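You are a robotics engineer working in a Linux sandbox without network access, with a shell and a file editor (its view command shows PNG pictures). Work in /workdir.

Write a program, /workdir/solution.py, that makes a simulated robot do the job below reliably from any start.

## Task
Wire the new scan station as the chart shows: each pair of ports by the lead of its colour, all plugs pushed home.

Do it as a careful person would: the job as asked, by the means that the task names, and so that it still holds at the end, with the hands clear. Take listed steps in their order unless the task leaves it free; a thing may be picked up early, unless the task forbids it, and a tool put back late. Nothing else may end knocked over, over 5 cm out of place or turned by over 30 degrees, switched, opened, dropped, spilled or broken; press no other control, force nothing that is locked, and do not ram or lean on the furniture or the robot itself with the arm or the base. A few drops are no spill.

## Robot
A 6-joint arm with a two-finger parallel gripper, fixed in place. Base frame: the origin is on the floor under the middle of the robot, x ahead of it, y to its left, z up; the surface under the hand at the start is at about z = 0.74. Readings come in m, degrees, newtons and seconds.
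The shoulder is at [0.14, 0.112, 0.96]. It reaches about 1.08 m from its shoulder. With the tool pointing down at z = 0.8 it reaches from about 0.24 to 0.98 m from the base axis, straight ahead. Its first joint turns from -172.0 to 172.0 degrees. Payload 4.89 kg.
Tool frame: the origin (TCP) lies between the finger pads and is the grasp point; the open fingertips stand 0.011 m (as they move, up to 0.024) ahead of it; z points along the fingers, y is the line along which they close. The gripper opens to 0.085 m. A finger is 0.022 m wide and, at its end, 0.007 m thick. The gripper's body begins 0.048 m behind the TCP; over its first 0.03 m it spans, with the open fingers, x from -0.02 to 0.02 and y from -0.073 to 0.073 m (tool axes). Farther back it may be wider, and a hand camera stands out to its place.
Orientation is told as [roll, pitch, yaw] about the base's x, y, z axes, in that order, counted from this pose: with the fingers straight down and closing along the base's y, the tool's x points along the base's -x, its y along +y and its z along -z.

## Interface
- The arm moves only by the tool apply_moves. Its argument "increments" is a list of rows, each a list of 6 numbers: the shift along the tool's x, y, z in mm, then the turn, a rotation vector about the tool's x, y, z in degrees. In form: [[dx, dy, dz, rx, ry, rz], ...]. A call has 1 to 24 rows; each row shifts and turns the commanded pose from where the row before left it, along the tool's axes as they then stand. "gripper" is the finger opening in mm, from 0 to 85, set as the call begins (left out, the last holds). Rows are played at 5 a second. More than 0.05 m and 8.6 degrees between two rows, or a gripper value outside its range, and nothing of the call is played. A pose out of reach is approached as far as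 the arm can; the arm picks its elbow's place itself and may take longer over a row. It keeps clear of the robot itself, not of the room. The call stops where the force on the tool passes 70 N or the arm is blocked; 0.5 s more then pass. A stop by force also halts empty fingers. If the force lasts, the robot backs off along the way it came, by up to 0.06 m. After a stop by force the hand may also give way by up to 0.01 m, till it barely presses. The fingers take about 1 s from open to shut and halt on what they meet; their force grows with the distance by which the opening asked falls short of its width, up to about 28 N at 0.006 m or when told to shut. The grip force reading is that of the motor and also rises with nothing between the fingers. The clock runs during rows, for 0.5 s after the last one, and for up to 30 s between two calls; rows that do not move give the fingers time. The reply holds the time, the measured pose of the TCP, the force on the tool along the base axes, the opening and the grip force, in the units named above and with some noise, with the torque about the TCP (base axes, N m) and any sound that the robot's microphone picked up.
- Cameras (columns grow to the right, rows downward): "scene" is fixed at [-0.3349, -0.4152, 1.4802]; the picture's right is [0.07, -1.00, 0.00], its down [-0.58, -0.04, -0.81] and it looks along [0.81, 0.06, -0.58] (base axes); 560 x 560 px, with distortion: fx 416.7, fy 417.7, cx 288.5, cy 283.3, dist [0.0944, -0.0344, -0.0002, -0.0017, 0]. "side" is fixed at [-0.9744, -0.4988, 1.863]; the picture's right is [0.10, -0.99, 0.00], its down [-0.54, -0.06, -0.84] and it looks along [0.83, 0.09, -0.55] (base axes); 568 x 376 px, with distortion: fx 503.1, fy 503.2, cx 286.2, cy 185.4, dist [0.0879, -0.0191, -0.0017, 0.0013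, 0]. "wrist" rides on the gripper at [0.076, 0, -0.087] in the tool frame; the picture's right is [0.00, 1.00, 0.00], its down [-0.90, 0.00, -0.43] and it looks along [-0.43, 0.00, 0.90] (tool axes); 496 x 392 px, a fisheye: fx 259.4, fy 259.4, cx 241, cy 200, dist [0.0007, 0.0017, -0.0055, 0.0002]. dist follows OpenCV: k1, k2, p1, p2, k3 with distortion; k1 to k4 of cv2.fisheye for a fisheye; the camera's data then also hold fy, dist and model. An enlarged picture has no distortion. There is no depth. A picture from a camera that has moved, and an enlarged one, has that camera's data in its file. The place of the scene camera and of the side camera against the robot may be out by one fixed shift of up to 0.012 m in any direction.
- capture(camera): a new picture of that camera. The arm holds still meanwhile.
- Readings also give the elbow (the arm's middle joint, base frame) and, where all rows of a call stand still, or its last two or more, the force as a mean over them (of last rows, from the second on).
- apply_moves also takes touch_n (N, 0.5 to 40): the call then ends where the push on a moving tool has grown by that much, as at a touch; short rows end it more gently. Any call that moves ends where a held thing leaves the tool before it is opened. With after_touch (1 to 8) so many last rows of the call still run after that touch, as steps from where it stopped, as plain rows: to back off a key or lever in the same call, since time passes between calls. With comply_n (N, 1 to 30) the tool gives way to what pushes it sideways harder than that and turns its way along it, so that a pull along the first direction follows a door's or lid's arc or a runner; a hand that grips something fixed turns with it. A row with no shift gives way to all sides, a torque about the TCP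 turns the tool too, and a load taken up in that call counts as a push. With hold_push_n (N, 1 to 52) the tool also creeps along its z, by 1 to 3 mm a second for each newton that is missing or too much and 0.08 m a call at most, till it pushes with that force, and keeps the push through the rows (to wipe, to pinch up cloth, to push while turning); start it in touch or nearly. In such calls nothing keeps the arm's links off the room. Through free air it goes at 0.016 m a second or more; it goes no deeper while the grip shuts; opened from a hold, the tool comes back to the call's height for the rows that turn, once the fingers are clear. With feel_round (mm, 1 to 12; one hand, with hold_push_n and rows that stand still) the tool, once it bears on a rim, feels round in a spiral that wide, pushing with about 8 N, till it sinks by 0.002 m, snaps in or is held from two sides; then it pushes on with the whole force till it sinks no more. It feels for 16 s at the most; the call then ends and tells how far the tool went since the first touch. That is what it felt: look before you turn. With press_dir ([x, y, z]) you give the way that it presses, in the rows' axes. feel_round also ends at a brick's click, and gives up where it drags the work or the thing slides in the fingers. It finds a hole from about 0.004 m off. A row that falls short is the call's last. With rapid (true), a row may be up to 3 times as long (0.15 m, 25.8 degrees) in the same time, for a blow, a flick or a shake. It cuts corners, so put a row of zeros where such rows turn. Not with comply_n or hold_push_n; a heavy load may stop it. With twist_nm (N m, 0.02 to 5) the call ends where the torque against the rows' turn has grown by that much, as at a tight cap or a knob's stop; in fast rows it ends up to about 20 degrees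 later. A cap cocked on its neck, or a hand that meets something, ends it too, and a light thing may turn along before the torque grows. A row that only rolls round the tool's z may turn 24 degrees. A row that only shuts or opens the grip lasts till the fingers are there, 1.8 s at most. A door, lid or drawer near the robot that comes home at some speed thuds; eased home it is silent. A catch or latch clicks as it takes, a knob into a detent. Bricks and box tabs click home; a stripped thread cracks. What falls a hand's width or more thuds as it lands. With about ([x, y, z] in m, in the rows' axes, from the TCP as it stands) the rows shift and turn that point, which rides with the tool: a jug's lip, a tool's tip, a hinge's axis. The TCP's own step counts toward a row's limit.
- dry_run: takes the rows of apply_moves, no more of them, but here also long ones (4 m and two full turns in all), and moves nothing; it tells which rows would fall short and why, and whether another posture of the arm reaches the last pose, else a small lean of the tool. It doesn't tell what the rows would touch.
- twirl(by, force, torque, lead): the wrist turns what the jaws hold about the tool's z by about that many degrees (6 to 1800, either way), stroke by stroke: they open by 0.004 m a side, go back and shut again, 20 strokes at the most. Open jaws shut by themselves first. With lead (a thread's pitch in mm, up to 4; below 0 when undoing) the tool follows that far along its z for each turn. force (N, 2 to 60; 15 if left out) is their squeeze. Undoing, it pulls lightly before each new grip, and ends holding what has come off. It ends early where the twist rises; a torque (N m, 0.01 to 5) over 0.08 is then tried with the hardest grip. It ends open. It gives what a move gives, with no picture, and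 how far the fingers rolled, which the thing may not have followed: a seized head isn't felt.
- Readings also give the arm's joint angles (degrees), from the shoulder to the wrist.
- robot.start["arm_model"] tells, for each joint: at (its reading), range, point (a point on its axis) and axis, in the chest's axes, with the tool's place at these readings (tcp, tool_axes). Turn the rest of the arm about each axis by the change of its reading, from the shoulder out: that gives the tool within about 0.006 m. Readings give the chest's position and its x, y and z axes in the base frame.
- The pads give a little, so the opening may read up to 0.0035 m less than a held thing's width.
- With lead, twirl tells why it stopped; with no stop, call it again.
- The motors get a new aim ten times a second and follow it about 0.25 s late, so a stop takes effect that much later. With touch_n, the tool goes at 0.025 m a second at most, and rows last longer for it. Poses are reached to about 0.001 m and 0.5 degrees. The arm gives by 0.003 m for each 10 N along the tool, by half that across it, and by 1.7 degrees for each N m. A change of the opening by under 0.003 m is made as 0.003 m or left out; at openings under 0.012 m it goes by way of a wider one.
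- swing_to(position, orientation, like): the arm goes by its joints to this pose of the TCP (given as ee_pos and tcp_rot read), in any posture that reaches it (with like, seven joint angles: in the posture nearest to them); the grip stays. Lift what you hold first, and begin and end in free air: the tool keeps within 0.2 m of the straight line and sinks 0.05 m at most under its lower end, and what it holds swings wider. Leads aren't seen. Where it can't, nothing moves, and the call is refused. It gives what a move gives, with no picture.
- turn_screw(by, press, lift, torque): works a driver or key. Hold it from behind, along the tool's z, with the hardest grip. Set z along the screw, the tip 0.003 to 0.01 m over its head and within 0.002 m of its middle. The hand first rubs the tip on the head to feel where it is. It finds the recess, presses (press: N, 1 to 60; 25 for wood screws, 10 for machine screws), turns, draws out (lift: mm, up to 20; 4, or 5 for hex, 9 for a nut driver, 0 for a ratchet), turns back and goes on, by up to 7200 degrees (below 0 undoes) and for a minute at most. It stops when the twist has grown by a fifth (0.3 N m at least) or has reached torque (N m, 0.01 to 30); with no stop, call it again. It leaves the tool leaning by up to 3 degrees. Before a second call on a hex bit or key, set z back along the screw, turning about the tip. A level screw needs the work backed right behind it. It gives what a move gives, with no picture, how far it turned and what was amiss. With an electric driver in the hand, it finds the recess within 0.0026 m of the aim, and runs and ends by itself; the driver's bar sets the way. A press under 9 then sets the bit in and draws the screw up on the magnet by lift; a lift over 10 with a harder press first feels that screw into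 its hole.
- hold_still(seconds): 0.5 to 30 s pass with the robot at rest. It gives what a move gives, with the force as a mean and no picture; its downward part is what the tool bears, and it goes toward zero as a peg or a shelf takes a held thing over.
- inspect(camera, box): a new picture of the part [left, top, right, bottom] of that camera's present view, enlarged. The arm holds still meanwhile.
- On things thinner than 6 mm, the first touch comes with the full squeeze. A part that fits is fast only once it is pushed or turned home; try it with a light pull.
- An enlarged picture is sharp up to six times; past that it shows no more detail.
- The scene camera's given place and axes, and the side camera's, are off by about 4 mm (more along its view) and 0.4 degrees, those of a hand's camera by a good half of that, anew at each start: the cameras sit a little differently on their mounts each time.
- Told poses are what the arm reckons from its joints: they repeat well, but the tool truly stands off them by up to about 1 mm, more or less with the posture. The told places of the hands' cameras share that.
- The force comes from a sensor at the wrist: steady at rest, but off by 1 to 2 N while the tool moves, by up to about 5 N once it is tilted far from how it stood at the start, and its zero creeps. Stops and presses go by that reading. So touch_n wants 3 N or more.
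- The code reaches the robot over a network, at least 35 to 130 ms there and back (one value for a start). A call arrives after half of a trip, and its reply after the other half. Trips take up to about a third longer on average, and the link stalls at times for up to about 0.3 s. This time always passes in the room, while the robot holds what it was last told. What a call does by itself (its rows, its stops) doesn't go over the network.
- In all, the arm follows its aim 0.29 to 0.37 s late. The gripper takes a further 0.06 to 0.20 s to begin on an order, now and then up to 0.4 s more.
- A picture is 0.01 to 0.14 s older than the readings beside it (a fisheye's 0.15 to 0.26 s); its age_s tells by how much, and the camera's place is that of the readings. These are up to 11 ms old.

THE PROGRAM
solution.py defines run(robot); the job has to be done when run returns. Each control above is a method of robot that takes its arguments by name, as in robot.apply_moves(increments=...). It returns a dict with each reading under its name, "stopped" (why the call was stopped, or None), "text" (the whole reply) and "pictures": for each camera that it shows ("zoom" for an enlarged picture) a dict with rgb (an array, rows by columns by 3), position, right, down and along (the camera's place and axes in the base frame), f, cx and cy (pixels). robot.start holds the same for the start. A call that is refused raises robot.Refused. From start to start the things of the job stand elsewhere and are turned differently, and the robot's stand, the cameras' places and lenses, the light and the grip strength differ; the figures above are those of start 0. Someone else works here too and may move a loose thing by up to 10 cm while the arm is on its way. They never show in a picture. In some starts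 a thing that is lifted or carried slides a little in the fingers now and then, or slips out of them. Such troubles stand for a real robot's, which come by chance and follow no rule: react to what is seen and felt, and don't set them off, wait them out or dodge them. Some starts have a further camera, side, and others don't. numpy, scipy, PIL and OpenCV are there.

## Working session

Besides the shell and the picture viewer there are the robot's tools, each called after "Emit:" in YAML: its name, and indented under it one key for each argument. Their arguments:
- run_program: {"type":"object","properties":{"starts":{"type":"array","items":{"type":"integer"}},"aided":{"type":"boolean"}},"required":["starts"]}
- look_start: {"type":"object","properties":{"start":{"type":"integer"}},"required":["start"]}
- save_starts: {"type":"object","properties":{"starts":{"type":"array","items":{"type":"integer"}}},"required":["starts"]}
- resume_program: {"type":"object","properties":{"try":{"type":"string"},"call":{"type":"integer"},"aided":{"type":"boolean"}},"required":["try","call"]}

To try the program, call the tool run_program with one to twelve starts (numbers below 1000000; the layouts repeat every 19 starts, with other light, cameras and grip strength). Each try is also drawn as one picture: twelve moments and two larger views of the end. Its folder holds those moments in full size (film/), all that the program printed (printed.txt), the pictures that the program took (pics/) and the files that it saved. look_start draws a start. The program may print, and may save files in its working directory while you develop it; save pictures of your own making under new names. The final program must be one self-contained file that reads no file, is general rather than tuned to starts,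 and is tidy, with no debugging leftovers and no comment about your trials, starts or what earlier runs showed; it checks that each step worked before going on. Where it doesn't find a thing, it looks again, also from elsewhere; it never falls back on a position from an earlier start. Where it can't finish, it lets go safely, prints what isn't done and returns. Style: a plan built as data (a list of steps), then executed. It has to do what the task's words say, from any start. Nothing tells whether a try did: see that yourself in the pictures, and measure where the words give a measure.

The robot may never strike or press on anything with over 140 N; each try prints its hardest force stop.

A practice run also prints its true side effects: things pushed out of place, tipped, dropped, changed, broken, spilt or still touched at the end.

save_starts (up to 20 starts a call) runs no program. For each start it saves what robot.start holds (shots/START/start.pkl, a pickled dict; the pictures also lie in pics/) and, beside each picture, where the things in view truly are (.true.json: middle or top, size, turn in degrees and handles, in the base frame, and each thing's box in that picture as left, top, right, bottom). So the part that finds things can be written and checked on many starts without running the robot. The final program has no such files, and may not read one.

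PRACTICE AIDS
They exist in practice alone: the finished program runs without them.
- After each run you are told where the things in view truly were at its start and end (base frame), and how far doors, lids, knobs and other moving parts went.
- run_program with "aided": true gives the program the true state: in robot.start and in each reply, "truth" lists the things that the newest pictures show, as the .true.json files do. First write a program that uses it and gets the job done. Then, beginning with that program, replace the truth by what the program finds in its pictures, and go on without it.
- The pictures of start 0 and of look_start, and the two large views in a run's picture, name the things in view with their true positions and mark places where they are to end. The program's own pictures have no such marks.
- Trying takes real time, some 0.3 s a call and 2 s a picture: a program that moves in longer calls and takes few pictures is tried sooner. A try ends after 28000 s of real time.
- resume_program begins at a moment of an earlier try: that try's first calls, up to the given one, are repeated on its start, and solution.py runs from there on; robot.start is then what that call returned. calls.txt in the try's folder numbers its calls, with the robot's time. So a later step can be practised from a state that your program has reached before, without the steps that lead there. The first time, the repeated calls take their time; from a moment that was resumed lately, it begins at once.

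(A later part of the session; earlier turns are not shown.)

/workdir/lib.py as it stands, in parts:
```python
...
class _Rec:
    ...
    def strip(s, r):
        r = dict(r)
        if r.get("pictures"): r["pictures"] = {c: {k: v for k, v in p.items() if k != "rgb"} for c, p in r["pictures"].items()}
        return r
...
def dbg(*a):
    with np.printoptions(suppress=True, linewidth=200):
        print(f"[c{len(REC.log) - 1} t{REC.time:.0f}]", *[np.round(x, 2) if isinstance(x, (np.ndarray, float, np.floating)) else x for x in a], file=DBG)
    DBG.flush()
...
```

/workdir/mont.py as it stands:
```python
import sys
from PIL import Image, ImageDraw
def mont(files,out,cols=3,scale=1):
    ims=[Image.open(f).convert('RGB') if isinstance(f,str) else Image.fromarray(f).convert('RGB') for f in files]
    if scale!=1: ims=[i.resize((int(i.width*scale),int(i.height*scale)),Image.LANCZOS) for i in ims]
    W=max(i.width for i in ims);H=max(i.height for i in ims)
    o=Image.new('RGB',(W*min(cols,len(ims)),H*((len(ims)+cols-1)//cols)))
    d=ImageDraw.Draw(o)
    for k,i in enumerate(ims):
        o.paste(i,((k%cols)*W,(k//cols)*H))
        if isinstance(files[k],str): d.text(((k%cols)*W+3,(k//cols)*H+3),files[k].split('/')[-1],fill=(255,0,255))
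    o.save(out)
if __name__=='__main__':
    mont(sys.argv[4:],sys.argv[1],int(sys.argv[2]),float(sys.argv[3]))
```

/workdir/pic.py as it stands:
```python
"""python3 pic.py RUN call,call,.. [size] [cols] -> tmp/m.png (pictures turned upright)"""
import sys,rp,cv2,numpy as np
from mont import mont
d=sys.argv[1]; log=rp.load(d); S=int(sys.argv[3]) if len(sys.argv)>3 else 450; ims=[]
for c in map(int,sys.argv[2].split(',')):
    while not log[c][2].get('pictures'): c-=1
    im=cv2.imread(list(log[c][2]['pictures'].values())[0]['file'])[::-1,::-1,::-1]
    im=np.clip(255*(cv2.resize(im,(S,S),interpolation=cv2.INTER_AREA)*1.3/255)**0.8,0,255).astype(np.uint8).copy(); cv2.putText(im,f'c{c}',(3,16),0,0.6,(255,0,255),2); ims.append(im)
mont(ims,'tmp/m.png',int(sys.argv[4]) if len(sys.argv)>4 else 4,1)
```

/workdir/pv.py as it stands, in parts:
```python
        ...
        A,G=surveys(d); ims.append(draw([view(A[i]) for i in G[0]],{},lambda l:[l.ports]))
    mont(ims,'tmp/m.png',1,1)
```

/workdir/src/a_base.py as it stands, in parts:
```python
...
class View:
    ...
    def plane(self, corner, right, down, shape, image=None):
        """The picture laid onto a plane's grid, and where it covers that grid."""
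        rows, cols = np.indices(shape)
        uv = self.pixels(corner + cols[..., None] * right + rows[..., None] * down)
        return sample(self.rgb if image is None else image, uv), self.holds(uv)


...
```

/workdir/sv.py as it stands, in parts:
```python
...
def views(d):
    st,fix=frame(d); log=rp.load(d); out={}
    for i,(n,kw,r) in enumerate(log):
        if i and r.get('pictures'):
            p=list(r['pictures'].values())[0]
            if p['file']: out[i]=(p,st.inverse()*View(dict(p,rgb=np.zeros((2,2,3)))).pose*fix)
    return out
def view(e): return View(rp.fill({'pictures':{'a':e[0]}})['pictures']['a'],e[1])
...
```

Emit:
run_program:
  starts: [0,1,2,3,4,5,6,7,9,10,11,12]

```text
start 0: the program ran to its end; ended at 536 s after 326 calls; force stops 0; side effects: none; picture: runs/011_start0/film.png
truly, at the start (base frame, m): black lead middle [0.766, 0.007, 0.743]; black plug middle [0.89, -0.04, 0.746], turned -128.0 degrees; black plug middle [0.841, -0.103, 0.746], turned -128.0 degrees; blue lead middle [0.649, -0.04, 0.742]; blue plug middle [0.726, -0.149, 0.745], turned -162.0 degrees; blue plug middle [0.65, -0.173, 0.745], turned -162.0 degrees; red lead middle [0.467, -0.255, 0.745]; red plug middle [0.591, -0.331, 0.746], turned -129.0 degrees; red plug middle [0.514, -0.364, 0.746], turned -130.0 degrees; green lead middle [0.42, -0.225, 0.742]; green plug middle [0.551, -0.25, 0.745], turned -119.0 degrees; green plug middle [0.514, -0.321, 0.745], turned -118.0 degrees; yellow lead middle [0.374, -0.353, 0.743]; yellow plug middle [0.453, -0.458, 0.747], turned -159.0 degrees; yellow plug middle [0.382, -0.491, 0.747], turned -162.0 degrees; white lead middle [0.186, -0.532, 0.742]
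truly, at the end (base frame, m): black lead middle [0.723, -0.094, 0.759]; black plug middle [0.863, -0.128, 0.78], turned -135.0 degrees; black plug middle [0.762, -0.229, 0.78], turned -135.0 degrees; blue lead middle [0.659, -0.176, 0.762]; blue plug middle [0.828, -0.163, 0.78], turned -135.0 degrees; blue plug middle [0.645, -0.345, 0.78], turned -135.0 degrees; red lead middle [0.618, -0.197, 0.758]; red plug middle [0.731, -0.26, 0.78], turned -135.0 degrees; red plug middle [0.675, -0.316, 0.78], turned -135.0 degrees; green lead middle [0.425, -0.401, 0.762]; green plug middle [0.586, -0.405, 0.78], turned -135.0 degrees; green plug middle [0.43, -0.561, 0.78], turned -135.0 degrees; yellow lead middle [0.442, -0.373, 0.757]; yellow plug middle [0.557, -0.436, 0.78], turned -135.0 degrees; yellow plug middle [0.498, -0.495, 0.78], turned -135.0 degrees; white lead middle [0.431, -0.444, 0.767]
All plugs are home.

start 1: the program ran to its end; ended at 572 s after 325 calls; force stops 0; side effects: none; picture: runs/011_start1/film.png
truly, at the start (base frame, m): black lead middle [0.663, -0.06, 0.742]; black plug middle [0.796, -0.067, 0.746], turned -110.0 degrees; black plug middle [0.768, -0.142, 0.746], turned -110.0 degrees; blue lead middle [0.689, -0.193, 0.742]; blue plug middle [0.808, -0.252, 0.745], turned -134.0 degrees; blue plug middle [0.753, -0.31, 0.745], turned -134.0 degrees; red lead middle [0.564, -0.244, 0.743]; red plug middle [0.661, -0.336, 0.746], turned -151.0 degrees; red plug middle [0.591, -0.375, 0.746], turned -151.0 degrees; green lead middle [0.504, -0.371, 0.742]; green plug middle [0.632, -0.426, 0.745], turned -141.0 degrees; green plug middle [0.57, -0.476, 0.745], turned -141.0 degrees; yellow lead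 middle [0.362, -0.398, 0.743]; yellow plug middle [0.465, -0.485, 0.747], turned -148.0 degrees; yellow plug middle [0.397, -0.528, 0.747], turned -148.0 degrees; white lead middle [0.26, -0.664, 0.742]
truly, at the end (base frame, m): black lead middle [0.794, -0.164, 0.759]; black plug middle [0.934, -0.198, 0.78], turned -135.0 degrees; black plug middle [0.833, -0.3, 0.78], turned -135.0 degrees; blue lead middle [0.73, -0.247, 0.759]; blue plug middle [0.898, -0.234, 0.78], turned -135.0 degrees; blue plug middle [0.716, -0.416, 0.78], turned -135.0 degrees; red lead middle [0.69, -0.266, 0.76]; red plug middle [0.802, -0.331, 0.78], turned -135.0 degrees; red plug middle [0.746, -0.387, 0.78], turned -135.0 degrees; green lead middle [0.49, -0.479, 0.759]; green plug middle [0.657, -0.475, 0.78], turned -135.0 degrees; green plug middle [0.5, -0.631, 0.78], turned -137.0 degrees; yellow lead middle [0.512, -0.443, 0.758]; yellow plug middle [0.628, -0.507, 0.779], turned -135.0 degrees; yellow plug middle [0.568, -0.566, 0.78], turned -135.0 degrees; white lead middle [0.501, -0.515, 0.77]
All plugs are home.

start 2: the program ran to its end; ended at 560 s after 326 calls; force stops 0; side effects: none; picture: runs/011_start2/film.png
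truly, at the start (base frame, m): black lead middle [0.612, -0.093, 0.743]; black plug middle [0.719, -0.174, 0.746], turned -145.0 degrees; black plug middle [0.653, -0.221, 0.746], turned -145.0 degrees; blue lead middle [0.457, -0.182, 0.742]; blue plug middle [0.538, -0.288, 0.745], turned -160.0 degrees; blue plug middle [0.463, -0.315, 0.745], turned -160.0 degrees; red lead middle [0.306, -0.328, 0.743]; red plug middle [0.43, -0.379, 0.746], turned -130.0 degrees; red plug middle [0.379, -0.44, 0.746], turned -130.0 degrees; green lead middle [0.274, -0.517, 0.742]; green plug middle [0.398, -0.533, 0.745], turned -106.0 degrees; green plug middle [0.376, -0.61, 0.745], turned -106.0 degrees; yellow lead middle [0.17, -0.538, 0.743]; yellow plug middle [0.291, -0.6, 0.747], turned -134.0 degrees; yellow plug middle [0.235, -0.657, 0.747], turned -134.0 degrees; white lead middle [0.056, -0.574, 0.742]
truly, at the end (base frame, m): black lead middle [0.582, -0.235, 0.76]; black plug middle [0.722, -0.269, 0.78], turned -135.0 degrees; black plug middle [0.62, -0.371, 0.78], turned -135.0 degrees; blue lead middle [0.517, -0.318, 0.76]; blue plug middle [0.686, -0.305, 0.78], turned -135.0 degrees; blue plug middle [0.504, -0.487, 0.78], turned -135.0 degrees; red lead middle [0.471, -0.344, 0.759]; red plug middle [0.589, -0.402, 0.78], turned -135.0 degrees; red plug middle [0.533, -0.458, 0.78], turned -134.0 degrees; green lead middle [0.292, -0.537, 0.757]; green plug middle [0.444, -0.546, 0.78], turned -135.0 degrees; green plug middle [0.288, -0.702, 0.779], turned -135.0 degrees; yellow lead middle [0.299, -0.515, 0.757]; yellow plug middle [0.415, -0.577, 0.78], turned -135.0 degrees; yellow plug middle [0.357, -0.637, 0.78], turned -135.0 degrees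; white lead middle [0.289, -0.586, 0.769]
All plugs are home.

start 3: the program ran to its end; ended at 595 s after 363 calls; force stops 0; side effects: none; picture: runs/011_start3/film.png
truly, at the start (base frame, m): black lead middle [0.648, -0.109, 0.743]; black plug middle [0.771, -0.161, 0.746], turned -130.0 degrees; black plug middle [0.719, -0.222, 0.746], turned -130.0 degrees; blue lead middle [0.438, -0.141, 0.742]; blue plug middle [0.558, -0.201, 0.745], turned -132.0 degrees; blue plug middle [0.504, -0.254, 0.746], turned -135.0 degrees; red lead middle [0.49, -0.239, 0.743]; red plug middle [0.609, -0.298, 0.746], turned -133.0 degrees; red plug middle [0.555, -0.356, 0.746], turned -133.0 degrees; green lead middle [0.425, -0.314, 0.742]; green plug middle [0.53, -0.398, 0.745], turned -148.0 degrees; green plug middle [0.462, -0.441, 0.745], turned -148.0 degrees; yellow lead middle [0.279, -0.332, 0.743]; yellow plug middle [0.403, -0.386, 0.747], turned -131.0 degrees; yellow plug middle [0.35, -0.447, 0.747], turned -131.0 degrees; white lead middle [0.262, -0.485, 0.742]
truly, at the end (base frame, m): black lead middle [0.691, -0.126, 0.759]; black plug middle [0.828, -0.163, 0.78], turned -135.0 degrees; black plug middle [0.727, -0.264, 0.78], turned -135.0 degrees; blue lead middle [0.623, -0.211, 0.763]; blue plug middle [0.792, -0.198, 0.78], turned -135.0 degrees; blue plug middle [0.61, -0.381, 0.78], turned -135.0 degrees; red lead middle [0.581, -0.233, 0.758]; red plug middle [0.696, -0.296, 0.78], turned -135.0 degrees; red plug middle [0.64, -0.351, 0.78], turned -135.0 degrees; green lead middle [0.391, -0.436, 0.759]; green plug middle [0.551, -0.44, 0.78], turned -135.0 degrees; green plug middle [0.394, -0.596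, 0.78], turned -135.0 degrees; yellow lead middle [0.415, -0.402, 0.758]; yellow plug middle [0.522, -0.471, 0.78], turned -135.0 degrees; yellow plug middle [0.463, -0.531, 0.78], turned -135.0 degrees; white lead middle [0.396, -0.481, 0.767]
Trying again: a finger landed on something.
Trying again: a finger landed on something.
All plugs are home.

start 4: the program ran to its end; ended at 555 s after 336 calls; force stops 0; side effects: none; picture: runs/011_start4/film.png
truly, at the start (base frame, m): black lead middle [0.592, -0.02, 0.743]; black plug middle [0.671, -0.127, 0.746], turned -161.0 degrees; black plug middle [0.595, -0.154, 0.746], turned -161.0 degrees; blue lead middle [0.454, -0.252, 0.742]; blue plug middle [0.586, -0.264, 0.745], turned -107.0 degrees; blue plug middle [0.565, -0.317, 0.745], turned -105.0 degrees; red lead middle [0.394, -0.301, 0.744]; red plug middle [0.507, -0.374, 0.746], turned -138.0 degrees; red plug middle [0.445, -0.422, 0.746], turned -142.0 degrees; green lead middle [0.341, -0.407, 0.742]; green plug middle [0.441, -0.495, 0.745], turned -149.0 degrees; green plug middle [0.373, -0.536, 0.745], turned -149.0 degrees; yellow lead middle [0.267, -0.509, 0.743]; yellow plug middle [0.369, -0.597, 0.747], turned -148.0 degrees; yellow plug middle [0.301, -0.639, 0.747], turned -148.0 degrees; white lead middle [0.034, -0.572, 0.742]
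truly, at the end (base frame, m): black lead middle [0.617, -0.199, 0.759]; black plug middle [0.757, -0.234, 0.78], turned -135.0 degrees; black plug middle [0.656, -0.335, 0.78], turned -135.0 degrees; blue lead middle [0.552, -0.283, 0.759]; blue plug middle [0.722, -0.269, 0.78], turned -135.0 degrees; blue plug middle [0.539, -0.452, 0.78], turned -135.0 degrees; red lead middle [0.512, -0.302, 0.759]; red plug middle [0.625, -0.366, 0.779], turned -135.0 degrees; red plug middle [0.569, -0.422, 0.78], turned -135.0 degrees; green lead middle [0.321, -0.506, 0.759]; green plug middle [0.48, -0.511, 0.78], turned -135.0 degrees; green plug middle [0.323, -0.667, 0.78], turned -135.0 degrees; yellow lead middle [0.327, -0.487, 0.758]; yellow plug middle [0.451, -0.542, 0.78], turned -135.0 degrees; yellow plug middle [0.391, -0.601, 0.78], turned -135.0 degrees; white lead middle [0.324, -0.551, 0.77]
All plugs are home.

start 5: the program ran to its end; ended at 536 s after 314 calls; force stops 0; side effects: none; picture: runs/011_start5/film.png
truly, at the start (base frame, m): black lead middle [0.616, -0.002, 0.743]; black plug middle [0.734, -0.063, 0.746], turned -135.0 degrees; black plug middle [0.678, -0.12, 0.746], turned -135.0 degrees; blue lead middle [0.507, -0.178, 0.742]; blue plug middle [0.631, -0.226, 0.745], turned -129.0 degrees; blue plug middle [0.581, -0.288, 0.745], turned -129.0 degrees; red lead middle [0.409, -0.24, 0.743]; red plug middle [0.53, -0.297, 0.746], turned -133.0 degrees; red plug middle [0.475, -0.356, 0.746], turned -133.0 degrees; green lead middle [0.307, -0.291, 0.744]; green plug middle [0.428, -0.371, 0.745], turned -138.0 degrees; green plug middle [0.352, -0.402, 0.748], turned -132.0 degrees; yellow lead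 middle [0.299, -0.413, 0.743]; yellow plug middle [0.378, -0.523, 0.747], turned -163.0 degrees; yellow plug middle [0.301, -0.547, 0.747], turned -163.0 degrees; white lead middle [0.082, -0.415, 0.742]
truly, at the end (base frame, m): black lead middle [0.617, -0.129, 0.76]; black plug middle [0.757, -0.163, 0.78], turned -135.0 degrees; black plug middle [0.656, -0.264, 0.78], turned -135.0 degrees; blue lead middle [0.553, -0.211, 0.761]; blue plug middle [0.722, -0.198, 0.78], turned -135.0 degrees; blue plug middle [0.539, -0.381, 0.78], turned -135.0 degrees; red lead middle [0.513, -0.231, 0.759]; red plug middle [0.625, -0.295, 0.78], turned -135.0 degrees; red plug middle [0.569, -0.351, 0.78], turned -135.0 degrees; green lead middle [0.319, -0.437, 0.759]; green plug middle [0.48, -0.44, 0.78], turned -135.0 degrees; green plug middle [0.324, -0.596, 0.78], turned -135.0 degrees; yellow lead middle [0.324, -0.457, 0.772]; yellow plug middle [0.451, -0.471, 0.78], turned -135.0 degrees; yellow plug middle [0.392, -0.53, 0.78], turned -135.0 degrees; white lead middle [0.324, -0.481, 0.79]
All plugs are home.

start 6: the program ran to its end; ended at 544 s after 322 calls; force stops 0; side effects: none; picture: runs/011_start6/film.png
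truly, at the start (base frame, m): black lead middle [0.662, -0.062, 0.743]; black plug middle [0.784, -0.118, 0.746], turned -132.0 degrees; black plug middle [0.73, -0.178, 0.746], turned -132.0 degrees; blue lead middle [0.435, -0.172, 0.742]; blue plug middle [0.55, -0.239, 0.745], turned -138.0 degrees; blue plug middle [0.491, -0.293, 0.745], turned -138.0 degrees; red lead middle [0.427, -0.334, 0.743]; red plug middle [0.556, -0.362, 0.746], turned -120.0 degrees; red plug middle [0.516, -0.431, 0.746], turned -120.0 degrees; green lead middle [0.307, -0.324, 0.742]; green plug middle [0.429, -0.377, 0.745], turned -131.0 degrees; green plug middle [0.377, -0.437, 0.745], turned -131.0 degrees; yellow lead middle [0.305, -0.483, 0.743]; yellow plug middle [0.44, -0.479, 0.747], turned -106.0 degrees; yellow plug middle [0.418, -0.556, 0.747], turned -106.0 degrees; white lead middle [0.134, -0.588, 0.742]
truly, at the end (base frame, m): black lead middle [0.653, -0.164, 0.758]; black plug middle [0.793, -0.198, 0.78], turned -135.0 degrees; black plug middle [0.691, -0.3, 0.78], turned -135.0 degrees; blue lead middle [0.588, -0.246, 0.76]; blue plug middle [0.757, -0.234, 0.78], turned -135.0 degrees; blue plug middle [0.574, -0.416, 0.78], turned -135.0 degrees; red lead middle [0.549, -0.269, 0.759]; red plug middle [0.66, -0.331, 0.78], turned -135.0 degrees; red plug middle [0.604, -0.387, 0.78], turned -135.0 degrees; green lead middle [0.357, -0.47, 0.759]; green plug middle [0.515, -0.475, 0.78], turned -135.0 degrees; green plug middle [0.359, -0.632, 0.78], turned -135.0 degrees; yellow lead middle [0.363, -0.45, 0.758]; yellow plug middle [0.486, -0.506, 0.78], turned -135.0 degrees; yellow plug middle [0.426, -0.565, 0.78], turned -135.0 degrees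; white lead middle [0.36, -0.515, 0.77]
All plugs are home.

start 7: the program ran to its end; ended at 554 s after 328 calls; force stops 0; side effects: none; picture: runs/011_start7/film.png
truly, at the start (base frame, m): black lead middle [0.607, -0.275, 0.743]; black plug middle [0.739, -0.297, 0.746], turned -117.0 degrees; black plug middle [0.703, -0.368, 0.746], turned -117.0 degrees; blue lead middle [0.482, -0.32, 0.744]; blue plug middle [0.609, -0.353, 0.745], turned -117.0 degrees; blue plug middle [0.575, -0.413, 0.746], turned -121.0 degrees; red lead middle [0.486, -0.417, 0.743]; red plug middle [0.587, -0.504, 0.746], turned -148.0 degrees; red plug middle [0.52, -0.546, 0.746], turned -148.0 degrees; green lead middle [0.361, -0.449, 0.742]; green plug middle [0.445, -0.553, 0.745], turned -159.0 degrees; green plug middle [0.371, -0.582, 0.745], turned -159.0 degrees; yellow lead middle [0.292, -0.607, 0.743]; yellow plug middle [0.416, -0.661, 0.747], turned -131.0 degrees; yellow plug middle [0.364, -0.722, 0.747], turned -131.0 degrees; white lead middle [0.133, -0.739, 0.742]
truly, at the end (base frame, m): black lead middle [0.655, -0.303, 0.757]; black plug middle [0.792, -0.34, 0.78], turned -135.0 degrees; black plug middle [0.691, -0.44, 0.779], turned -136.0 degrees; blue lead middle [0.587, -0.389, 0.761]; blue plug middle [0.757, -0.375, 0.78], turned -135.0 degrees; blue plug middle [0.574, -0.558, 0.78], turned -135.0 degrees; red lead middle [0.545, -0.41, 0.758]; red plug middle [0.66, -0.472, 0.78], turned -135.0 degrees; red plug middle [0.604, -0.528, 0.78], turned -135.0 degrees; green lead middle [0.357, -0.612, 0.759]; green plug middle [0.515, -0.617, 0.78], turned -135.0 degrees; green plug middle [0.359, -0.773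, 0.78], turned -135.0 degrees; yellow lead middle [0.364, -0.591, 0.757]; yellow plug middle [0.486, -0.647, 0.78], turned -135.0 degrees; yellow plug middle [0.427, -0.707, 0.78], turned -135.0 degrees; white lead middle [0.36, -0.656, 0.77]
All plugs are home.

start 9: the program ran to its end; ended at 560 s after 334 calls; force stops 0; side effects: none; picture: runs/011_start9/film.png
truly, at the start (base frame, m): black lead middle [0.689, 0.023, 0.743]; black plug middle [0.776, -0.078, 0.746], turned -157.0 degrees; black plug middle [0.703, -0.11, 0.746], turned -157.0 degrees; blue lead middle [0.549, -0.202, 0.742]; blue plug middle [0.682, -0.199, 0.745], turned -106.0 degrees; blue plug middle [0.66, -0.276, 0.745], turned -106.0 degrees; red lead middle [0.452, -0.308, 0.743]; red plug middle [0.585, -0.312, 0.746], turned -109.0 degrees; red plug middle [0.559, -0.387, 0.746], turned -109.0 degrees; green lead middle [0.382, -0.374, 0.742]; green plug middle [0.512, -0.406, 0.745], turned -121.0 degrees; green plug middle [0.47, -0.474, 0.745], turned -121.0 degrees; yellow lead middle [0.271, -0.289, 0.742]; yellow plug middle [0.382, -0.366, 0.747], turned -143.0 degrees; yellow plug middle [0.318, -0.416, 0.747], turned -142.0 degrees; white lead middle [0.116, -0.512, 0.742]
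truly, at the end (base frame, m): black lead middle [0.688, -0.129, 0.759]; black plug middle [0.828, -0.163, 0.78], turned -135.0 degrees; black plug middle [0.727, -0.264, 0.78], turned -135.0 degrees; blue lead middle [0.623, -0.212, 0.76]; blue plug middle [0.792, -0.198, 0.78], turned -135.0 degrees; blue plug middle [0.61, -0.381, 0.78], turned -135.0 degrees; red lead middle [0.58, -0.234, 0.759]; red plug middle [0.696, -0.295, 0.78], turned -135.0 degrees; red plug middle [0.64, -0.351, 0.78], turned -135.0 degrees; green lead middle [0.392, -0.435, 0.759]; green plug middle [0.55, -0.44, 0.78], turned -135.0 degrees; green plug middle [0.394, -0.596, 0.78], turned -135.0 degrees; yellow lead middle [0.393, -0.423, 0.758]; yellow plug middle [0.522, -0.471, 0.78], turned -135.0 degrees; yellow plug middle [0.462, -0.53, 0.78], turned -135.0 degrees; white lead middle [0.395, -0.48, 0.77]
All plugs are home.

start 10: the program ran to its end; ended at 539 s after 342 calls; force stops 0; side effects: none; picture: runs/011_start10/film.png
truly, at the start (base frame, m): black lead middle [0.707, -0.194, 0.743]; black plug middle [0.812, -0.276, 0.746], turned -145.0 degrees; black plug middle [0.746, -0.321, 0.746], turned -145.0 degrees; blue lead middle [0.524, -0.312, 0.742]; blue plug middle [0.657, -0.307, 0.745], turned -106.0 degrees; blue plug middle [0.636, -0.385, 0.745], turned -106.0 degrees; red lead middle [0.48, -0.421, 0.743]; red plug middle [0.601, -0.478, 0.746], turned -133.0 degrees; red plug middle [0.549, -0.533, 0.746], turned -132.0 degrees; green lead middle [0.421, -0.461, 0.743]; green plug middle [0.502, -0.563, 0.745], turned -155.0 degrees; green plug middle [0.437, -0.595, 0.745], turned -158.0 degrees; yellow lead middle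 [0.3, -0.562, 0.743]; yellow plug middle [0.411, -0.64, 0.747], turned -142.0 degrees; yellow plug middle [0.348, -0.688, 0.747], turned -142.0 degrees; white lead middle [0.152, -0.645, 0.742]
truly, at the end (base frame, m): black lead middle [0.703, -0.263, 0.759]; black plug middle [0.828, -0.305, 0.78], turned -135.0 degrees; black plug middle [0.726, -0.405, 0.779], turned -133.0 degrees; blue lead middle [0.623, -0.354, 0.76]; blue plug middle [0.792, -0.34, 0.78], turned -135.0 degrees; blue plug middle [0.61, -0.522, 0.78], turned -135.0 degrees; red lead middle [0.556, -0.433, 0.759]; red plug middle [0.695, -0.437, 0.779], turned -135.0 degrees; red plug middle [0.64, -0.493, 0.78], turned -135.0 degrees; green lead middle [0.429, -0.562, 0.761]; green plug middle [0.55, -0.582, 0.78], turned -135.0 degrees; green plug middle [0.394, -0.738, 0.78], turned -135.0 degrees; yellow lead middle [0.404, -0.552, 0.757]; yellow plug middle [0.522, -0.613, 0.78], turned -135.0 degrees; yellow plug middle [0.462, -0.672, 0.78], turned -135.0 degrees; white lead middle [0.395, -0.621, 0.769]
Trying again: the blue plug has slid in the fingers.
All plugs are home.

start 11: the program ran to its end; ended at 542 s after 335 calls; force stops 0; side effects: none; picture: runs/011_start11/film.png
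truly, at the start (base frame, m): black lead middle [0.55, -0.016, 0.743]; black plug middle [0.676, -0.078, 0.746], turned -131.0 degrees; black plug middle [0.597, -0.141, 0.746], turned -139.0 degrees; blue lead middle [0.578, -0.079, 0.743]; blue plug middle [0.666, -0.176, 0.745], turned -153.0 degrees; blue plug middle [0.593, -0.214, 0.745], turned -156.0 degrees; red lead middle [0.485, -0.178, 0.743]; red plug middle [0.577, -0.274, 0.746], turned -153.0 degrees; red plug middle [0.506, -0.31, 0.746], turned -153.0 degrees; green lead middle [0.348, -0.298, 0.742]; green plug middle [0.471, -0.349, 0.745], turned -130.0 degrees; green plug middle [0.419, -0.411, 0.745], turned -130.0 degrees; yellow lead middle [0.274, -0.413, 0.743]; yellow plug middle [0.397, -0.47, 0.747], turned -132.0 degrees; yellow plug middle [0.343, -0.529, 0.747], turned -132.0 degrees; white lead middle [0.155, -0.444, 0.742]
truly, at the end (base frame, m): black lead middle [0.657, -0.089, 0.759]; black plug middle [0.792, -0.128, 0.78], turned -135.0 degrees; black plug middle [0.691, -0.229, 0.78], turned -135.0 degrees; blue lead middle [0.587, -0.176, 0.762]; blue plug middle [0.757, -0.163, 0.78], turned -135.0 degrees; blue plug middle [0.575, -0.345, 0.78], turned -135.0 degrees; red lead middle [0.551, -0.193, 0.759]; red plug middle [0.66, -0.26, 0.78], turned -135.0 degrees; red plug middle [0.604, -0.316, 0.78], turned -135.0 degrees; green lead middle [0.355, -0.401, 0.759]; green plug middle [0.515, -0.405, 0.78], turned -135.0 degrees; green plug middle [0.359, -0.561, 0.78], turned -135.0 degrees; yellow lead middle [0.364, -0.381, 0.758]; yellow plug middle [0.487, -0.436, 0.78], turned -135.0 degrees; yellow plug middle [0.427, -0.495, 0.78], turned -135.0 degrees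; white lead middle [0.36, -0.444, 0.77]
All plugs are home.

start 12: the program ran to its end; ended at 541 s after 317 calls; force stops 0; side effects: none; picture: runs/011_start12/film.png
truly, at the start (base frame, m): black lead middle [0.691, -0.124, 0.743]; black plug middle [0.825, -0.13, 0.746], turned -110.0 degrees; black plug middle [0.797, -0.205, 0.746], turned -110.0 degrees; blue lead middle [0.638, -0.257, 0.742]; blue plug middle [0.771, -0.271, 0.745], turned -114.0 degrees; blue plug middle [0.739, -0.344, 0.745], turned -114.0 degrees; red lead middle [0.515, -0.36, 0.743]; red plug middle [0.648, -0.365, 0.746], turned -108.0 degrees; red plug middle [0.621, -0.44, 0.746], turned -109.0 degrees; green lead middle [0.416, -0.384, 0.743]; green plug middle [0.533, -0.446, 0.746], turned -140.0 degrees; green plug middle [0.475, -0.504, 0.745], turned -137.0 degrees; yellow lead middle [0.279, -0.437, 0.742]; yellow plug middle [0.41, -0.469, 0.747], turned -121.0 degrees; yellow plug middle [0.369, -0.537, 0.747], turned -121.0 degrees; white lead middle [0.217, -0.641, 0.742]
truly, at the end (base frame, m): black lead middle [0.759, -0.199, 0.759]; black plug middle [0.899, -0.234, 0.78], turned -135.0 degrees; black plug middle [0.797, -0.335, 0.78], turned -135.0 degrees; blue lead middle [0.694, -0.282, 0.76]; blue plug middle [0.863, -0.269, 0.78], turned -135.0 degrees; blue plug middle [0.681, -0.451, 0.78], turned -136.0 degrees; red lead middle [0.626, -0.361, 0.76]; red plug middle [0.766, -0.366, 0.78], turned -135.0 degrees; red plug middle [0.71, -0.422, 0.78], turned -135.0 degrees; green lead middle [0.501, -0.492, 0.76]; green plug middle [0.621, -0.511, 0.78], turned -135.0 degrees; green plug middle [0.465, -0.667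, 0.78], turned -136.0 degrees; yellow lead middle [0.469, -0.486, 0.758]; yellow plug middle [0.592, -0.541, 0.78], turned -135.0 degrees; yellow plug middle [0.533, -0.601, 0.78], turned -135.0 degrees; white lead middle [0.466, -0.551, 0.77]
All plugs are home.
```

```bash
cd /workdir && cat > summ.py <<'E'
"""unusual lines of the debug logs"""
import sys,re,numpy as np
for d in sys.argv[1:]:
    L=open(d+'/dbg.txt').read().split('\n'); out=[]; cur=''; gaps=[]; sup=dict(above=[],close=[],held=[]); snaps=[]; order=''; lastpush=None
    for ln in L:
        m=re.match(r'\[c(\d+) t(\d+)\] (.*)',ln)
        if not m: continue
        c,t=m[1],m[3].strip(); nums=lambda s:[float(x) for x in re.findall(r'-?\d+\.?\d*(?:e[-+]\d+)?',s)]
        if t.startswith('=='): cur=t[3:]; order+=cur.split()[0][:3]+' '; continue
        flag=False
        k=t.split()[0]
        if k in sup: s=nums(t)[6]; sup[k].append(s); flag=s<0.85
        if k=='held': v=nums(t); flag|=max(map(abs,v[:3]))>1.6 or max(map(abs,v[3:6]))>2.5
        if k=='close': v=nums(t); flag|=abs(v[4])>6 or abs(v[5])>6
        if k=='above': v=nums(t); flag|=np.hypot(v[7],v[8])>8
        if k=='room': flag='tilt=12, raised=False' not in t or nums(t)[-2]<0 or nums(t)[-1]>0
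        if k in('tug','cord','TROUBLE'): flag=True
        if k=='landed': flag='False' in t
        if k=='port': flag='False' in t or abs(nums(t)[0])>0.8 or abs(nums(t)[2])>1.1
        if k=='push':
            if 'snap' in t: snaps.append(-nums(t)[2])
            flag=abs(nums(t)[2])>25 or 'pop' in t
        if t.startswith('in port'):
            v=nums(t[t.index('['):]); gaps.append(v[1]); flag=abs(v[1])>1.4 or v[6]<0.75
        if flag: out.append(f'   c{c} {re.sub(r" +"," ",cur)[:34]}: {re.sub(r" +"," ",t).replace("np.float64","")[:100]}')
    print(d[5:],order,'| gaps',min(gaps,default=0),max(gaps,default=0),'| min support',[min(v,default=0) for v in sup.values()],'| snaps',len(snaps))
    print('\n'.join(out))
E
python3 summ.py runs/011_start? runs/011_start1?
```

```text
011_start0 blu red red yel yel gre blu gre bla bla whi whi  | gaps 0.73 1.22 | min support [0.81, 0.99, 0.96] | snaps 12
   c177 blue TERMINAL 1 [-167. -133. 5.5]: above [-166.74 -131.77 5.5 ] [62.9 0. 0. ] 0.81 moved [0.26 1.23 0. ]
   c177 blue TERMINAL 1 [-167. -133. 5.5]: room Way(tilt=20, raised=False) -10.15 riding 36
   c177 blue TERMINAL 1 [-167. -133. 5.5]: tug (24, 6, 0, 60, 0, (2.9), (15.6))
   c181 blue TERMINAL 1 [-167. -133. 5.5]: cord 3.2
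   c186 blue TERMINAL 1 [-167. -133. 5.5]: above [-202.47 -103.07 5.5 ] [50.3 0. 0. ] 1.0 moved [12.11 -7.5 -0. ]
011_start1 gre gre blu blu bla bla red red yel yel whi whi  | gaps -0.16 1.13 | min support [0.95, 0.84, 0.96] | snaps 12
   c174 red POWER B [ -59. -109. 6.5]: room Way(tilt=28, raised=False) -8.41 riding 3
   c174 red POWER B [ -59. -109. 6.5]: tug (20, 2, 20, -30, 0, (3.1), (15.5))
   c178 red POWER B [ -59. -109. 6.5]: cord 2.9
   c233 yellow TERMINAL LAN [ 184. -144. 7: close [ 184.38 -144.55 6.92] [77.4 0.8 -0.1] 0.84
   c238 yellow TERMINAL LAN [ 184. -144. 7: held [-1.08 0.46 -0.07] [-0.3 -2.7 -0.4] 1.0
   c256 yellow NETWORK LAN [ 264. -159. 7.: room Way(tilt=12, raised=True) 58.81 riding 0
011_start2 red red blu blu bla bla gre gre yel yel whi whi  | gaps -0.62 1.08 | min support [0.97, 1.0, 0.98] | snaps 12
   c197 green SCANNER USB [133. -18. 5.5]: room None -inf riding 0
   c197 green SCANNER USB [133. -18. 5.5]: tug (24, 2, 40, 15, 0, (12.0), (15.6))
   c201 green SCANNER USB [133. -18. 5.5]: cord 3.2
   c254 yellow NETWORK LAN [268. -84. 7.]: room Way(tilt=12, raised=True) 11.21 riding 0
011_start3 bla bla blu red red blu gre whi whi gre yel yel yel yel  | gaps 0.31 0.69 | min support [0.85, 0.91, 0.96] | snaps 12
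   c148 blue TERMINAL 1 [ -64. -162. 5.5]: room Way(tilt=12, raised=True) -1.76 riding 4
   c148 blue TERMINAL 1 [ -64. -162. 5.5]: tug (18, 4, 60, 0, 0, (10.9), (14.0))
   c152 blue TERMINAL 1 [ -64. -162. 5.5]: cord 2.9
   c157 blue TERMINAL 1 [ -64. -162. 5.5]: room Way(tilt=20, raised=True) 0.32 riding 10
   c277 yellow TERMINAL LAN [ 107. -158. 7: room Way(tilt=12, raised=True) 31.2 riding 0
   c284 yellow TERMINAL LAN [ 107. -158. 7: held [-0.1 0.5 0.07] [-0.1 -2.7 0.1] 1.0
   c302 yellow NETWORK LAN [ 183. -121. 7.: room Way(tilt=12, raised=True) 41.85 riding 0
   c306 yellow NETWORK LAN [ 183. -121. 7.: landed False [ 0.69 -0.22 8.99]
   c308 yellow NETWORK LAN [ 183. -121. 7.: TROUBLE a finger landed on something
   c316 yellow NETWORK LAN [ 182. -121. 7.: room Way(tilt=12, raised=True) 41.94 riding 0
   c320 yellow NETWORK LAN [ 182. -121. 7.: landed False [ 1.06 -1.2 8.29]
   c322 yellow NETWORK LAN [ 182. -121. 7.: TROUBLE a finger landed on something
   c330 yellow NETWORK LAN [ 181. -120. 7.: room Way(tilt=12, raised=True) 41.93 riding 0
   c330 yellow NETWORK LAN [ 181. -120. 7.: tug (23, 12, 40, 60, 0, (2.1), (10.2))
   c334 yellow NETWORK LAN [ 181. -120. 7.: cord 2.9
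   c339 yellow NETWORK LAN [ 181. -120. 7.: above [ 168.92 -141.32 7. ] [53.3 0. 0. ] 1.0 moved [ 60.75 -20.08 0. ]
   c339 yellow NETWORK LAN [ 181. -120. 7.: room Way(tilt=12, raised=True) 48.88 riding 0
011_start4 gre yel yel gre blu blu bla bla red red whi whi  | gaps -0.02 0.93 | min support [0.88, 0.86, 0.95] | snaps 12
   c227 red POWER B [-68. -91. 6.5]: room Way(tilt=20, raised=True) -10.5 riding 12
   c227 red POWER B [-68. -91. 6.5]: tug (19, 4, 60, 0, 0, (8.6), (12.6))
   c231 red POWER B [-68. -91. 6.5]: cord 3.3
011_start5 blu red blu red bla bla yel yel gre gre whi whi  | gaps -0.33 0.76 | min support [0.99, 1.0, 0.95] | snaps 12
   c241 green SCANNER USB [ 115. -122. 5.5: room Way(tilt=12, raised=True) 36.81 riding 0
011_start6 bla bla red blu blu red yel yel gre gre whi whi  | gaps -0.6 1.3 | min support [0.99, 0.91, 0.99] | snaps 12
   c103 blue PRINTER USB [-150. -157. 5.5]: room Way(tilt=20, raised=False) 2.58 riding 0
   c177 yellow NETWORK LAN [169. -27. 7.]: room Way(tilt=20, raised=False) 3.11 riding 0
   c248 green SCANNER USB [ 113. -138. 5.5: room Way(tilt=12, raised=True) 63.25 riding 0
011_start7 bla bla red red blu blu yel yel gre gre whi whi  | gaps -0.65 0.91 | min support [0.95, 0.76, 0.88] | snaps 12
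   c125 blue TERMINAL 1 [-150. -118. 5.5]: room Way(tilt=12, raised=True) 25.3 riding 0
   c149 blue PRINTER USB [-212. -134. 5.5]: room Way(tilt=12, raised=True) 16.89 riding 1
   c163 blue PRINTER USB [-212. -134. 5.5]: push 3.27 [ 2.37 -32.88 6.8 ] set()
   c164 blue PRINTER USB [-212. -134. 5.5]: push 4.02 [ 3.65 -36.13 7.1 ] set()
   c167 blue PRINTER USB [-212. -134. 5.5]: held [-0.76 -0.52 -0.15] [ 0.1 -1.2 -4.1] 1.0
   c167 blue PRINTER USB [-212. -134. 5.5]: port True [-0.03 0. 1.11]
   c184 yellow TERMINAL LAN [144. -54. 7.]: close [142.99 -54.44 6.98] [94.3 0.6 0. ] 0.81
   c208 yellow NETWORK LAN [223. -48. 7.]: close [222.54 -48.47 6.97] [93.7 0.6 -0.2] 0.76
011_start9 red red blu blu bla bla gre yel gre yel whi whi  | gaps 0.07 1.26 | min support [0.88, 0.94, 0.94] | snaps 12
   c78 blue TERMINAL 1 [-151. -53. 5.5]: room Way(tilt=28, raised=False) -7.12 riding 15
   c78 blue TERMINAL 1 [-151. -53. 5.5]: tug (23, 2, 80, 15, 0, (5.0), (6.7))
   c82 blue TERMINAL 1 [-151. -53. 5.5]: cord 3.1
   c227 green SCANNER USB [123. -45. 5.5]: room Way(tilt=12, raised=True) 1.22 riding 0
   c251 yellow TERMINAL LAN [ 96. -162. 7.: room Way(tilt=20, raised=True) -0.43 riding 2
   c251 yellow TERMINAL LAN [ 96. -162. 7.: tug (18, 12, 20, -30, 0, (5.5), (13.7))
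   c255 yellow TERMINAL LAN [ 96. -162. 7.: cord 3.1
   c260 yellow TERMINAL LAN [ 96. -162. 7.: above [ 116.7 -155.24 7. ] [167.9 0. 0. ] 0.98 moved [ -6.48 -16.51 0. ]
011_start10 bla bla red red yel yel gre gre blu blu blu whi whi  | gaps -1.1 0.56 | min support [0.9, 0.86, 0.8] | snaps 12
   c177 green TERMINAL 3 [ 5. -40. 5.5]: room Way(tilt=28, raised=False) 4.7 riding 0
   c225 blue TERMINAL 1 [-159. -93. 5.5]: room Way(tilt=12, raised=True) 19.07 riding 0
   c250 blue PRINTER USB [-228. -132. 5.5]: room Way(tilt=12, raised=True) 32.8 riding 0
   c258 blue PRINTER USB [-228. -132. 5.5]: held [3.76 0.16 0.06] [1.3 0.1 2.3] 0.8
   c262 blue PRINTER USB [-228. -132. 5.5]: TROUBLE the blue plug has slid in the fingers
   c270 blue PRINTER USB [-233. -131. 5.5]: room Way(tilt=12, raised=True) 29.4 riding 0
   c319 white TERMINAL 2 [ 353. -115. 5.5]: room Way(tilt=12, raised=True) 33.93 riding 0
   c327 white TERMINAL 2 [ 353. -115. 5.5]: held [3.17 0.19 0.11] [ 0.5 -0.1 -0.2] 0.98
011_start11 blu blu bla bla red red yel yel gre gre whi whi  | gaps 0.86 1.57 | min support [0.99, 0.84, 0.93] | snaps 12
   c215 yellow NETWORK LAN [252. -48. 7.]: close [250.92 -47.91 7.07] [83.2 0.2 -0.1] 0.84
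   c330 white SCALE USB [ 319. -143. 5.5]: in port NETWORK LAN [-1.05 1.57 0. ] [90.1 0. 0. ] 1.0
   c334 white SCALE USB [ 319. -143. 5.5]: in port POWER A [0.33 1.46 0. ] [90.4 0. 0. ] 0.84
011_start12 red blu red blu bla bla gre gre yel yel whi whi  | gaps -0.55 0.95 | min support [0.99, 0.94, 0.91] | snaps 12
   c78 red POWER B [-89. -85. 6.5]: room Way(tilt=12, raised=True) 4.67 riding 1
   c127 black POWER A [-299. -105. 6.5]: room Way(tilt=12, raised=True) 30.12 riding 0
```

```bash
cd /workdir && cat > endv.py <<'E'
"""the three last port views of each try, side by side -> tmp/m.png"""
import sys
from sv import *
ims=[]
for d in sys.argv[1:]:
    A=views(d); V=[view(A[i]) for i in [i for i in sorted(A) if 0.26<A[i][1].p[2]<0.32][-3:]]
    c=np.array([-.39,.02,.045]); shape=(130,1560); im=np.zeros((*shape,3),np.float32); best=np.full(shape,9.0); X=c[0]+np.arange(shape[1])*.0005
    for v in V:
        a,ok=v.plane(c,np.array([.0005,0,0]),np.array([0,-.0005,0]),shape); dd=np.where(ok,abs(X-v.pose.p[0]),9); t=dd<best; im[t]=a[t]; best=np.minimum(best,dd)
    im=np.clip(255*(im/np.percentile(im,99))**0.75,0,255).astype(np.uint8).copy(); cv2.putText(im,d[5:],(3,122),0,0.6,(255,0,255),2); ims.append(im)
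mont(ims,'tmp/m.png',1,1)
E
python3 endv.py runs/011_start? runs/011_start1?
```

```text
(no output)
```

View /workdir/tmp/m.png

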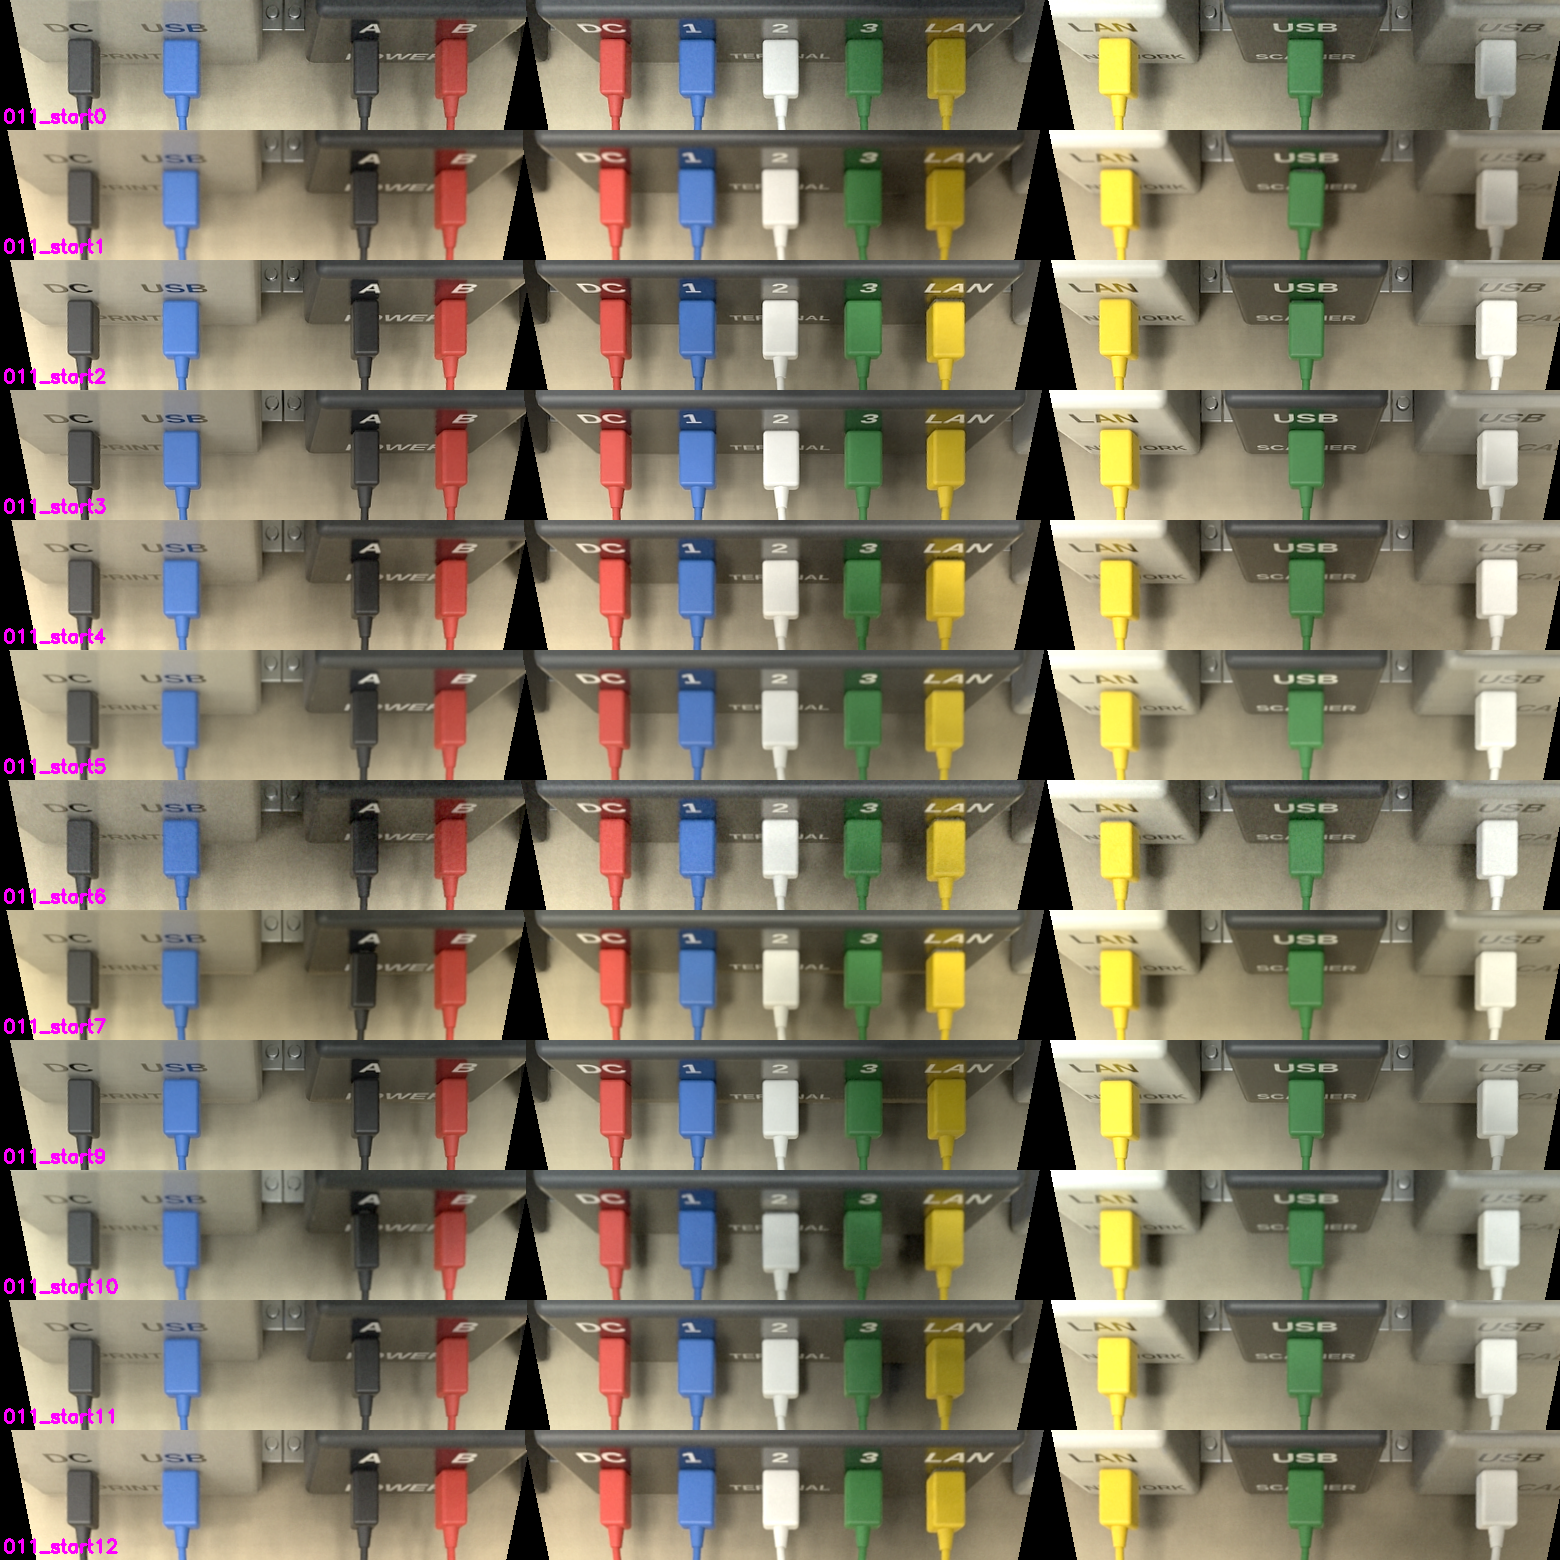

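```bash
cd /workdir && python3 - <<'E'
import re,glob,numpy as np
rows=[]
for d in sorted(glob.glob('runs/011_start*')):
    last={};gap={}
    for ln in open(d+'/dbg.txt'):
        m=re.search(r'== \w+ ([A-Z0-9 ]+?) \[',ln)
        if m: port=m[1]
        m=re.search(r' push (\S+) \[(.*?)\].*snap',ln)
        if m: last[port]=(float(m[1]),-float(m[2].split()[1]))
        m=re.search(r'in port ([A-Z0-9 ]+?) \[(.*?)\]',ln)
        if m: gap[m[1]]=float(m[2].split()[1])
    med=np.percentile(list(gap.values()),70)
    for p in last: rows.append((last[p][0]-(13 if 'LAN' in p else 9 if ('USB' in p or p[-1] in '123') else 10),last[p][1],gap[p]-med))
r=np.array(rows); 
for lo,hi in((-9,-1.5),(-1.5,-1),(-1,-.5),(-.5,0),(0,.5),(.5,1),(1,9)):
    s=r[(r[:,0]>=lo)&(r[:,0]<hi)]
    if len(s): print(lo,hi,len(s),'force',np.round([s[:,1].min(),np.median(s[:,1]),s[:,1].max()],1),'gap',np.round([s[:,2].min(),np.median(s[:,2]),s[:,2].max()],2))
print(np.round(r[r[:,2]<-0.7],1).tolist())
E
grep -A14 "^\[c146 " runs/011_start7/dbg.txt | grep -v spots | cut -c1-120| tail -12; sed -n '/^\[c16[3-9]/p;/^\[c17[0-6]/p' runs/011_start7/dbg.txt | grep -v spots| cut -c1-120;  sed -n '/^\[c25[0-9]/p' runs/011_start10/dbg.txt | grep -v spots| cut -c1-120
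python3 pic.py runs/011_start3 302,304 && cp tmp/m.png tmp/a.png; python3 pic.py runs/011_start7 151,158 && cp tmp/m.png tmp/b.png;  python3 pic.py runs/011_start10 252,258 && cp tmp/m.png tmp/c.png; python3 pic.py runs/011_start5 313,309 && cp tmp/m.png tmp/d.png; python3 -c "
import cv2,numpy as np
I=[cv2.imread(f'tmp/{k}.png')[:450,:900] for k in 'abcd']; cv2.imwrite('tmp/m.png',np.vstack([np.hstack(I[:2]),np.hstack(I[2:])]))"
```

```text
-1.5 -1 1 force [6.9 6.9 6.9] gap [-1.53 -1.53 -1.53]
-1 -0.5 7 force [ 7.4  7.8 24.2] gap [-1.49 -0.95 -0.29]
-0.5 0 10 force [ 7.9  8.4 20.6] gap [-1.33 -0.45 -0.09]
0 0.5 41 force [ 7.6 15.3 19.9] gap [-1.35 -0.04  0.41]
0.5 1 49 force [10.2 15.1 20.3] gap [-0.89 -0.08  0.19]
1 9 36 force [ 9.1 13.4 19.5] gap [-0.45 -0.06  0.37]
[[-0.6, 7.6, -1.0], [0.9, 13.6, -0.9], [-1.2, 6.9, -1.5], [0.0, 8.2, -1.3], [-0.1, 8.1, -1.3], [-0.2, 8.6, -0.8], [-0.7, 8.1, -0.9], [-0.0, 7.9, -1.0], [-1.0, 7.4, -1.5], [-0.7, 7.8, -1.1], [0.4, 12.2, -0.9], [-0.7, 7.8, -1.3], [-0.2, 8.2, -0.9]]
[c163 t274]  push 3.27 [  2.37 -32.88   6.8 ] set()
[c164 t275]  push 4.02 [  3.65 -36.13   7.1 ] set()
[c165 t277]  ease 4.03 [-0.99 -3.82 -0.4 ] set()
[c167 t278]  held [-0.76 -0.52 -0.15] [ 0.1 -1.2 -4.1] 1.0
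[c167 t278]  port True [-0.03  0.    1.11]
[c169 t282]  push 3.21 [ 0.79 -6.15 -0.5 ] set()
[c170 t284]  push 5.42 [  0.3  -13.29   1.  ] set()
[c171 t286]  push 9.82 [  1.15 -16.26   1.2 ] {'snap'}
[c172 t288]  ease 9.83 [-0.49 -2.48 -1.8 ] {'snap'}
[c250 t390]  above [-228.59 -131.22    5.5 ] [125.6   0.    0. ] 0.9 moved [-0.59  0.78  0.  ]
[c250 t390]  room Way(tilt=12, raised=True) 32.8 riding 0
[c252 t393]  close [-228.2  -131.11    5.39] [125.8   0.3   0.8] 0.88
[c254 t396]  landed True [-0.36 -0.02  1.1 ]
[c255 t398]  grip 18.5 [-0.34  0.47 30.18]
[c258 t403]  held [3.76 0.16 0.06] [1.3 0.1 2.3] 0.8
```

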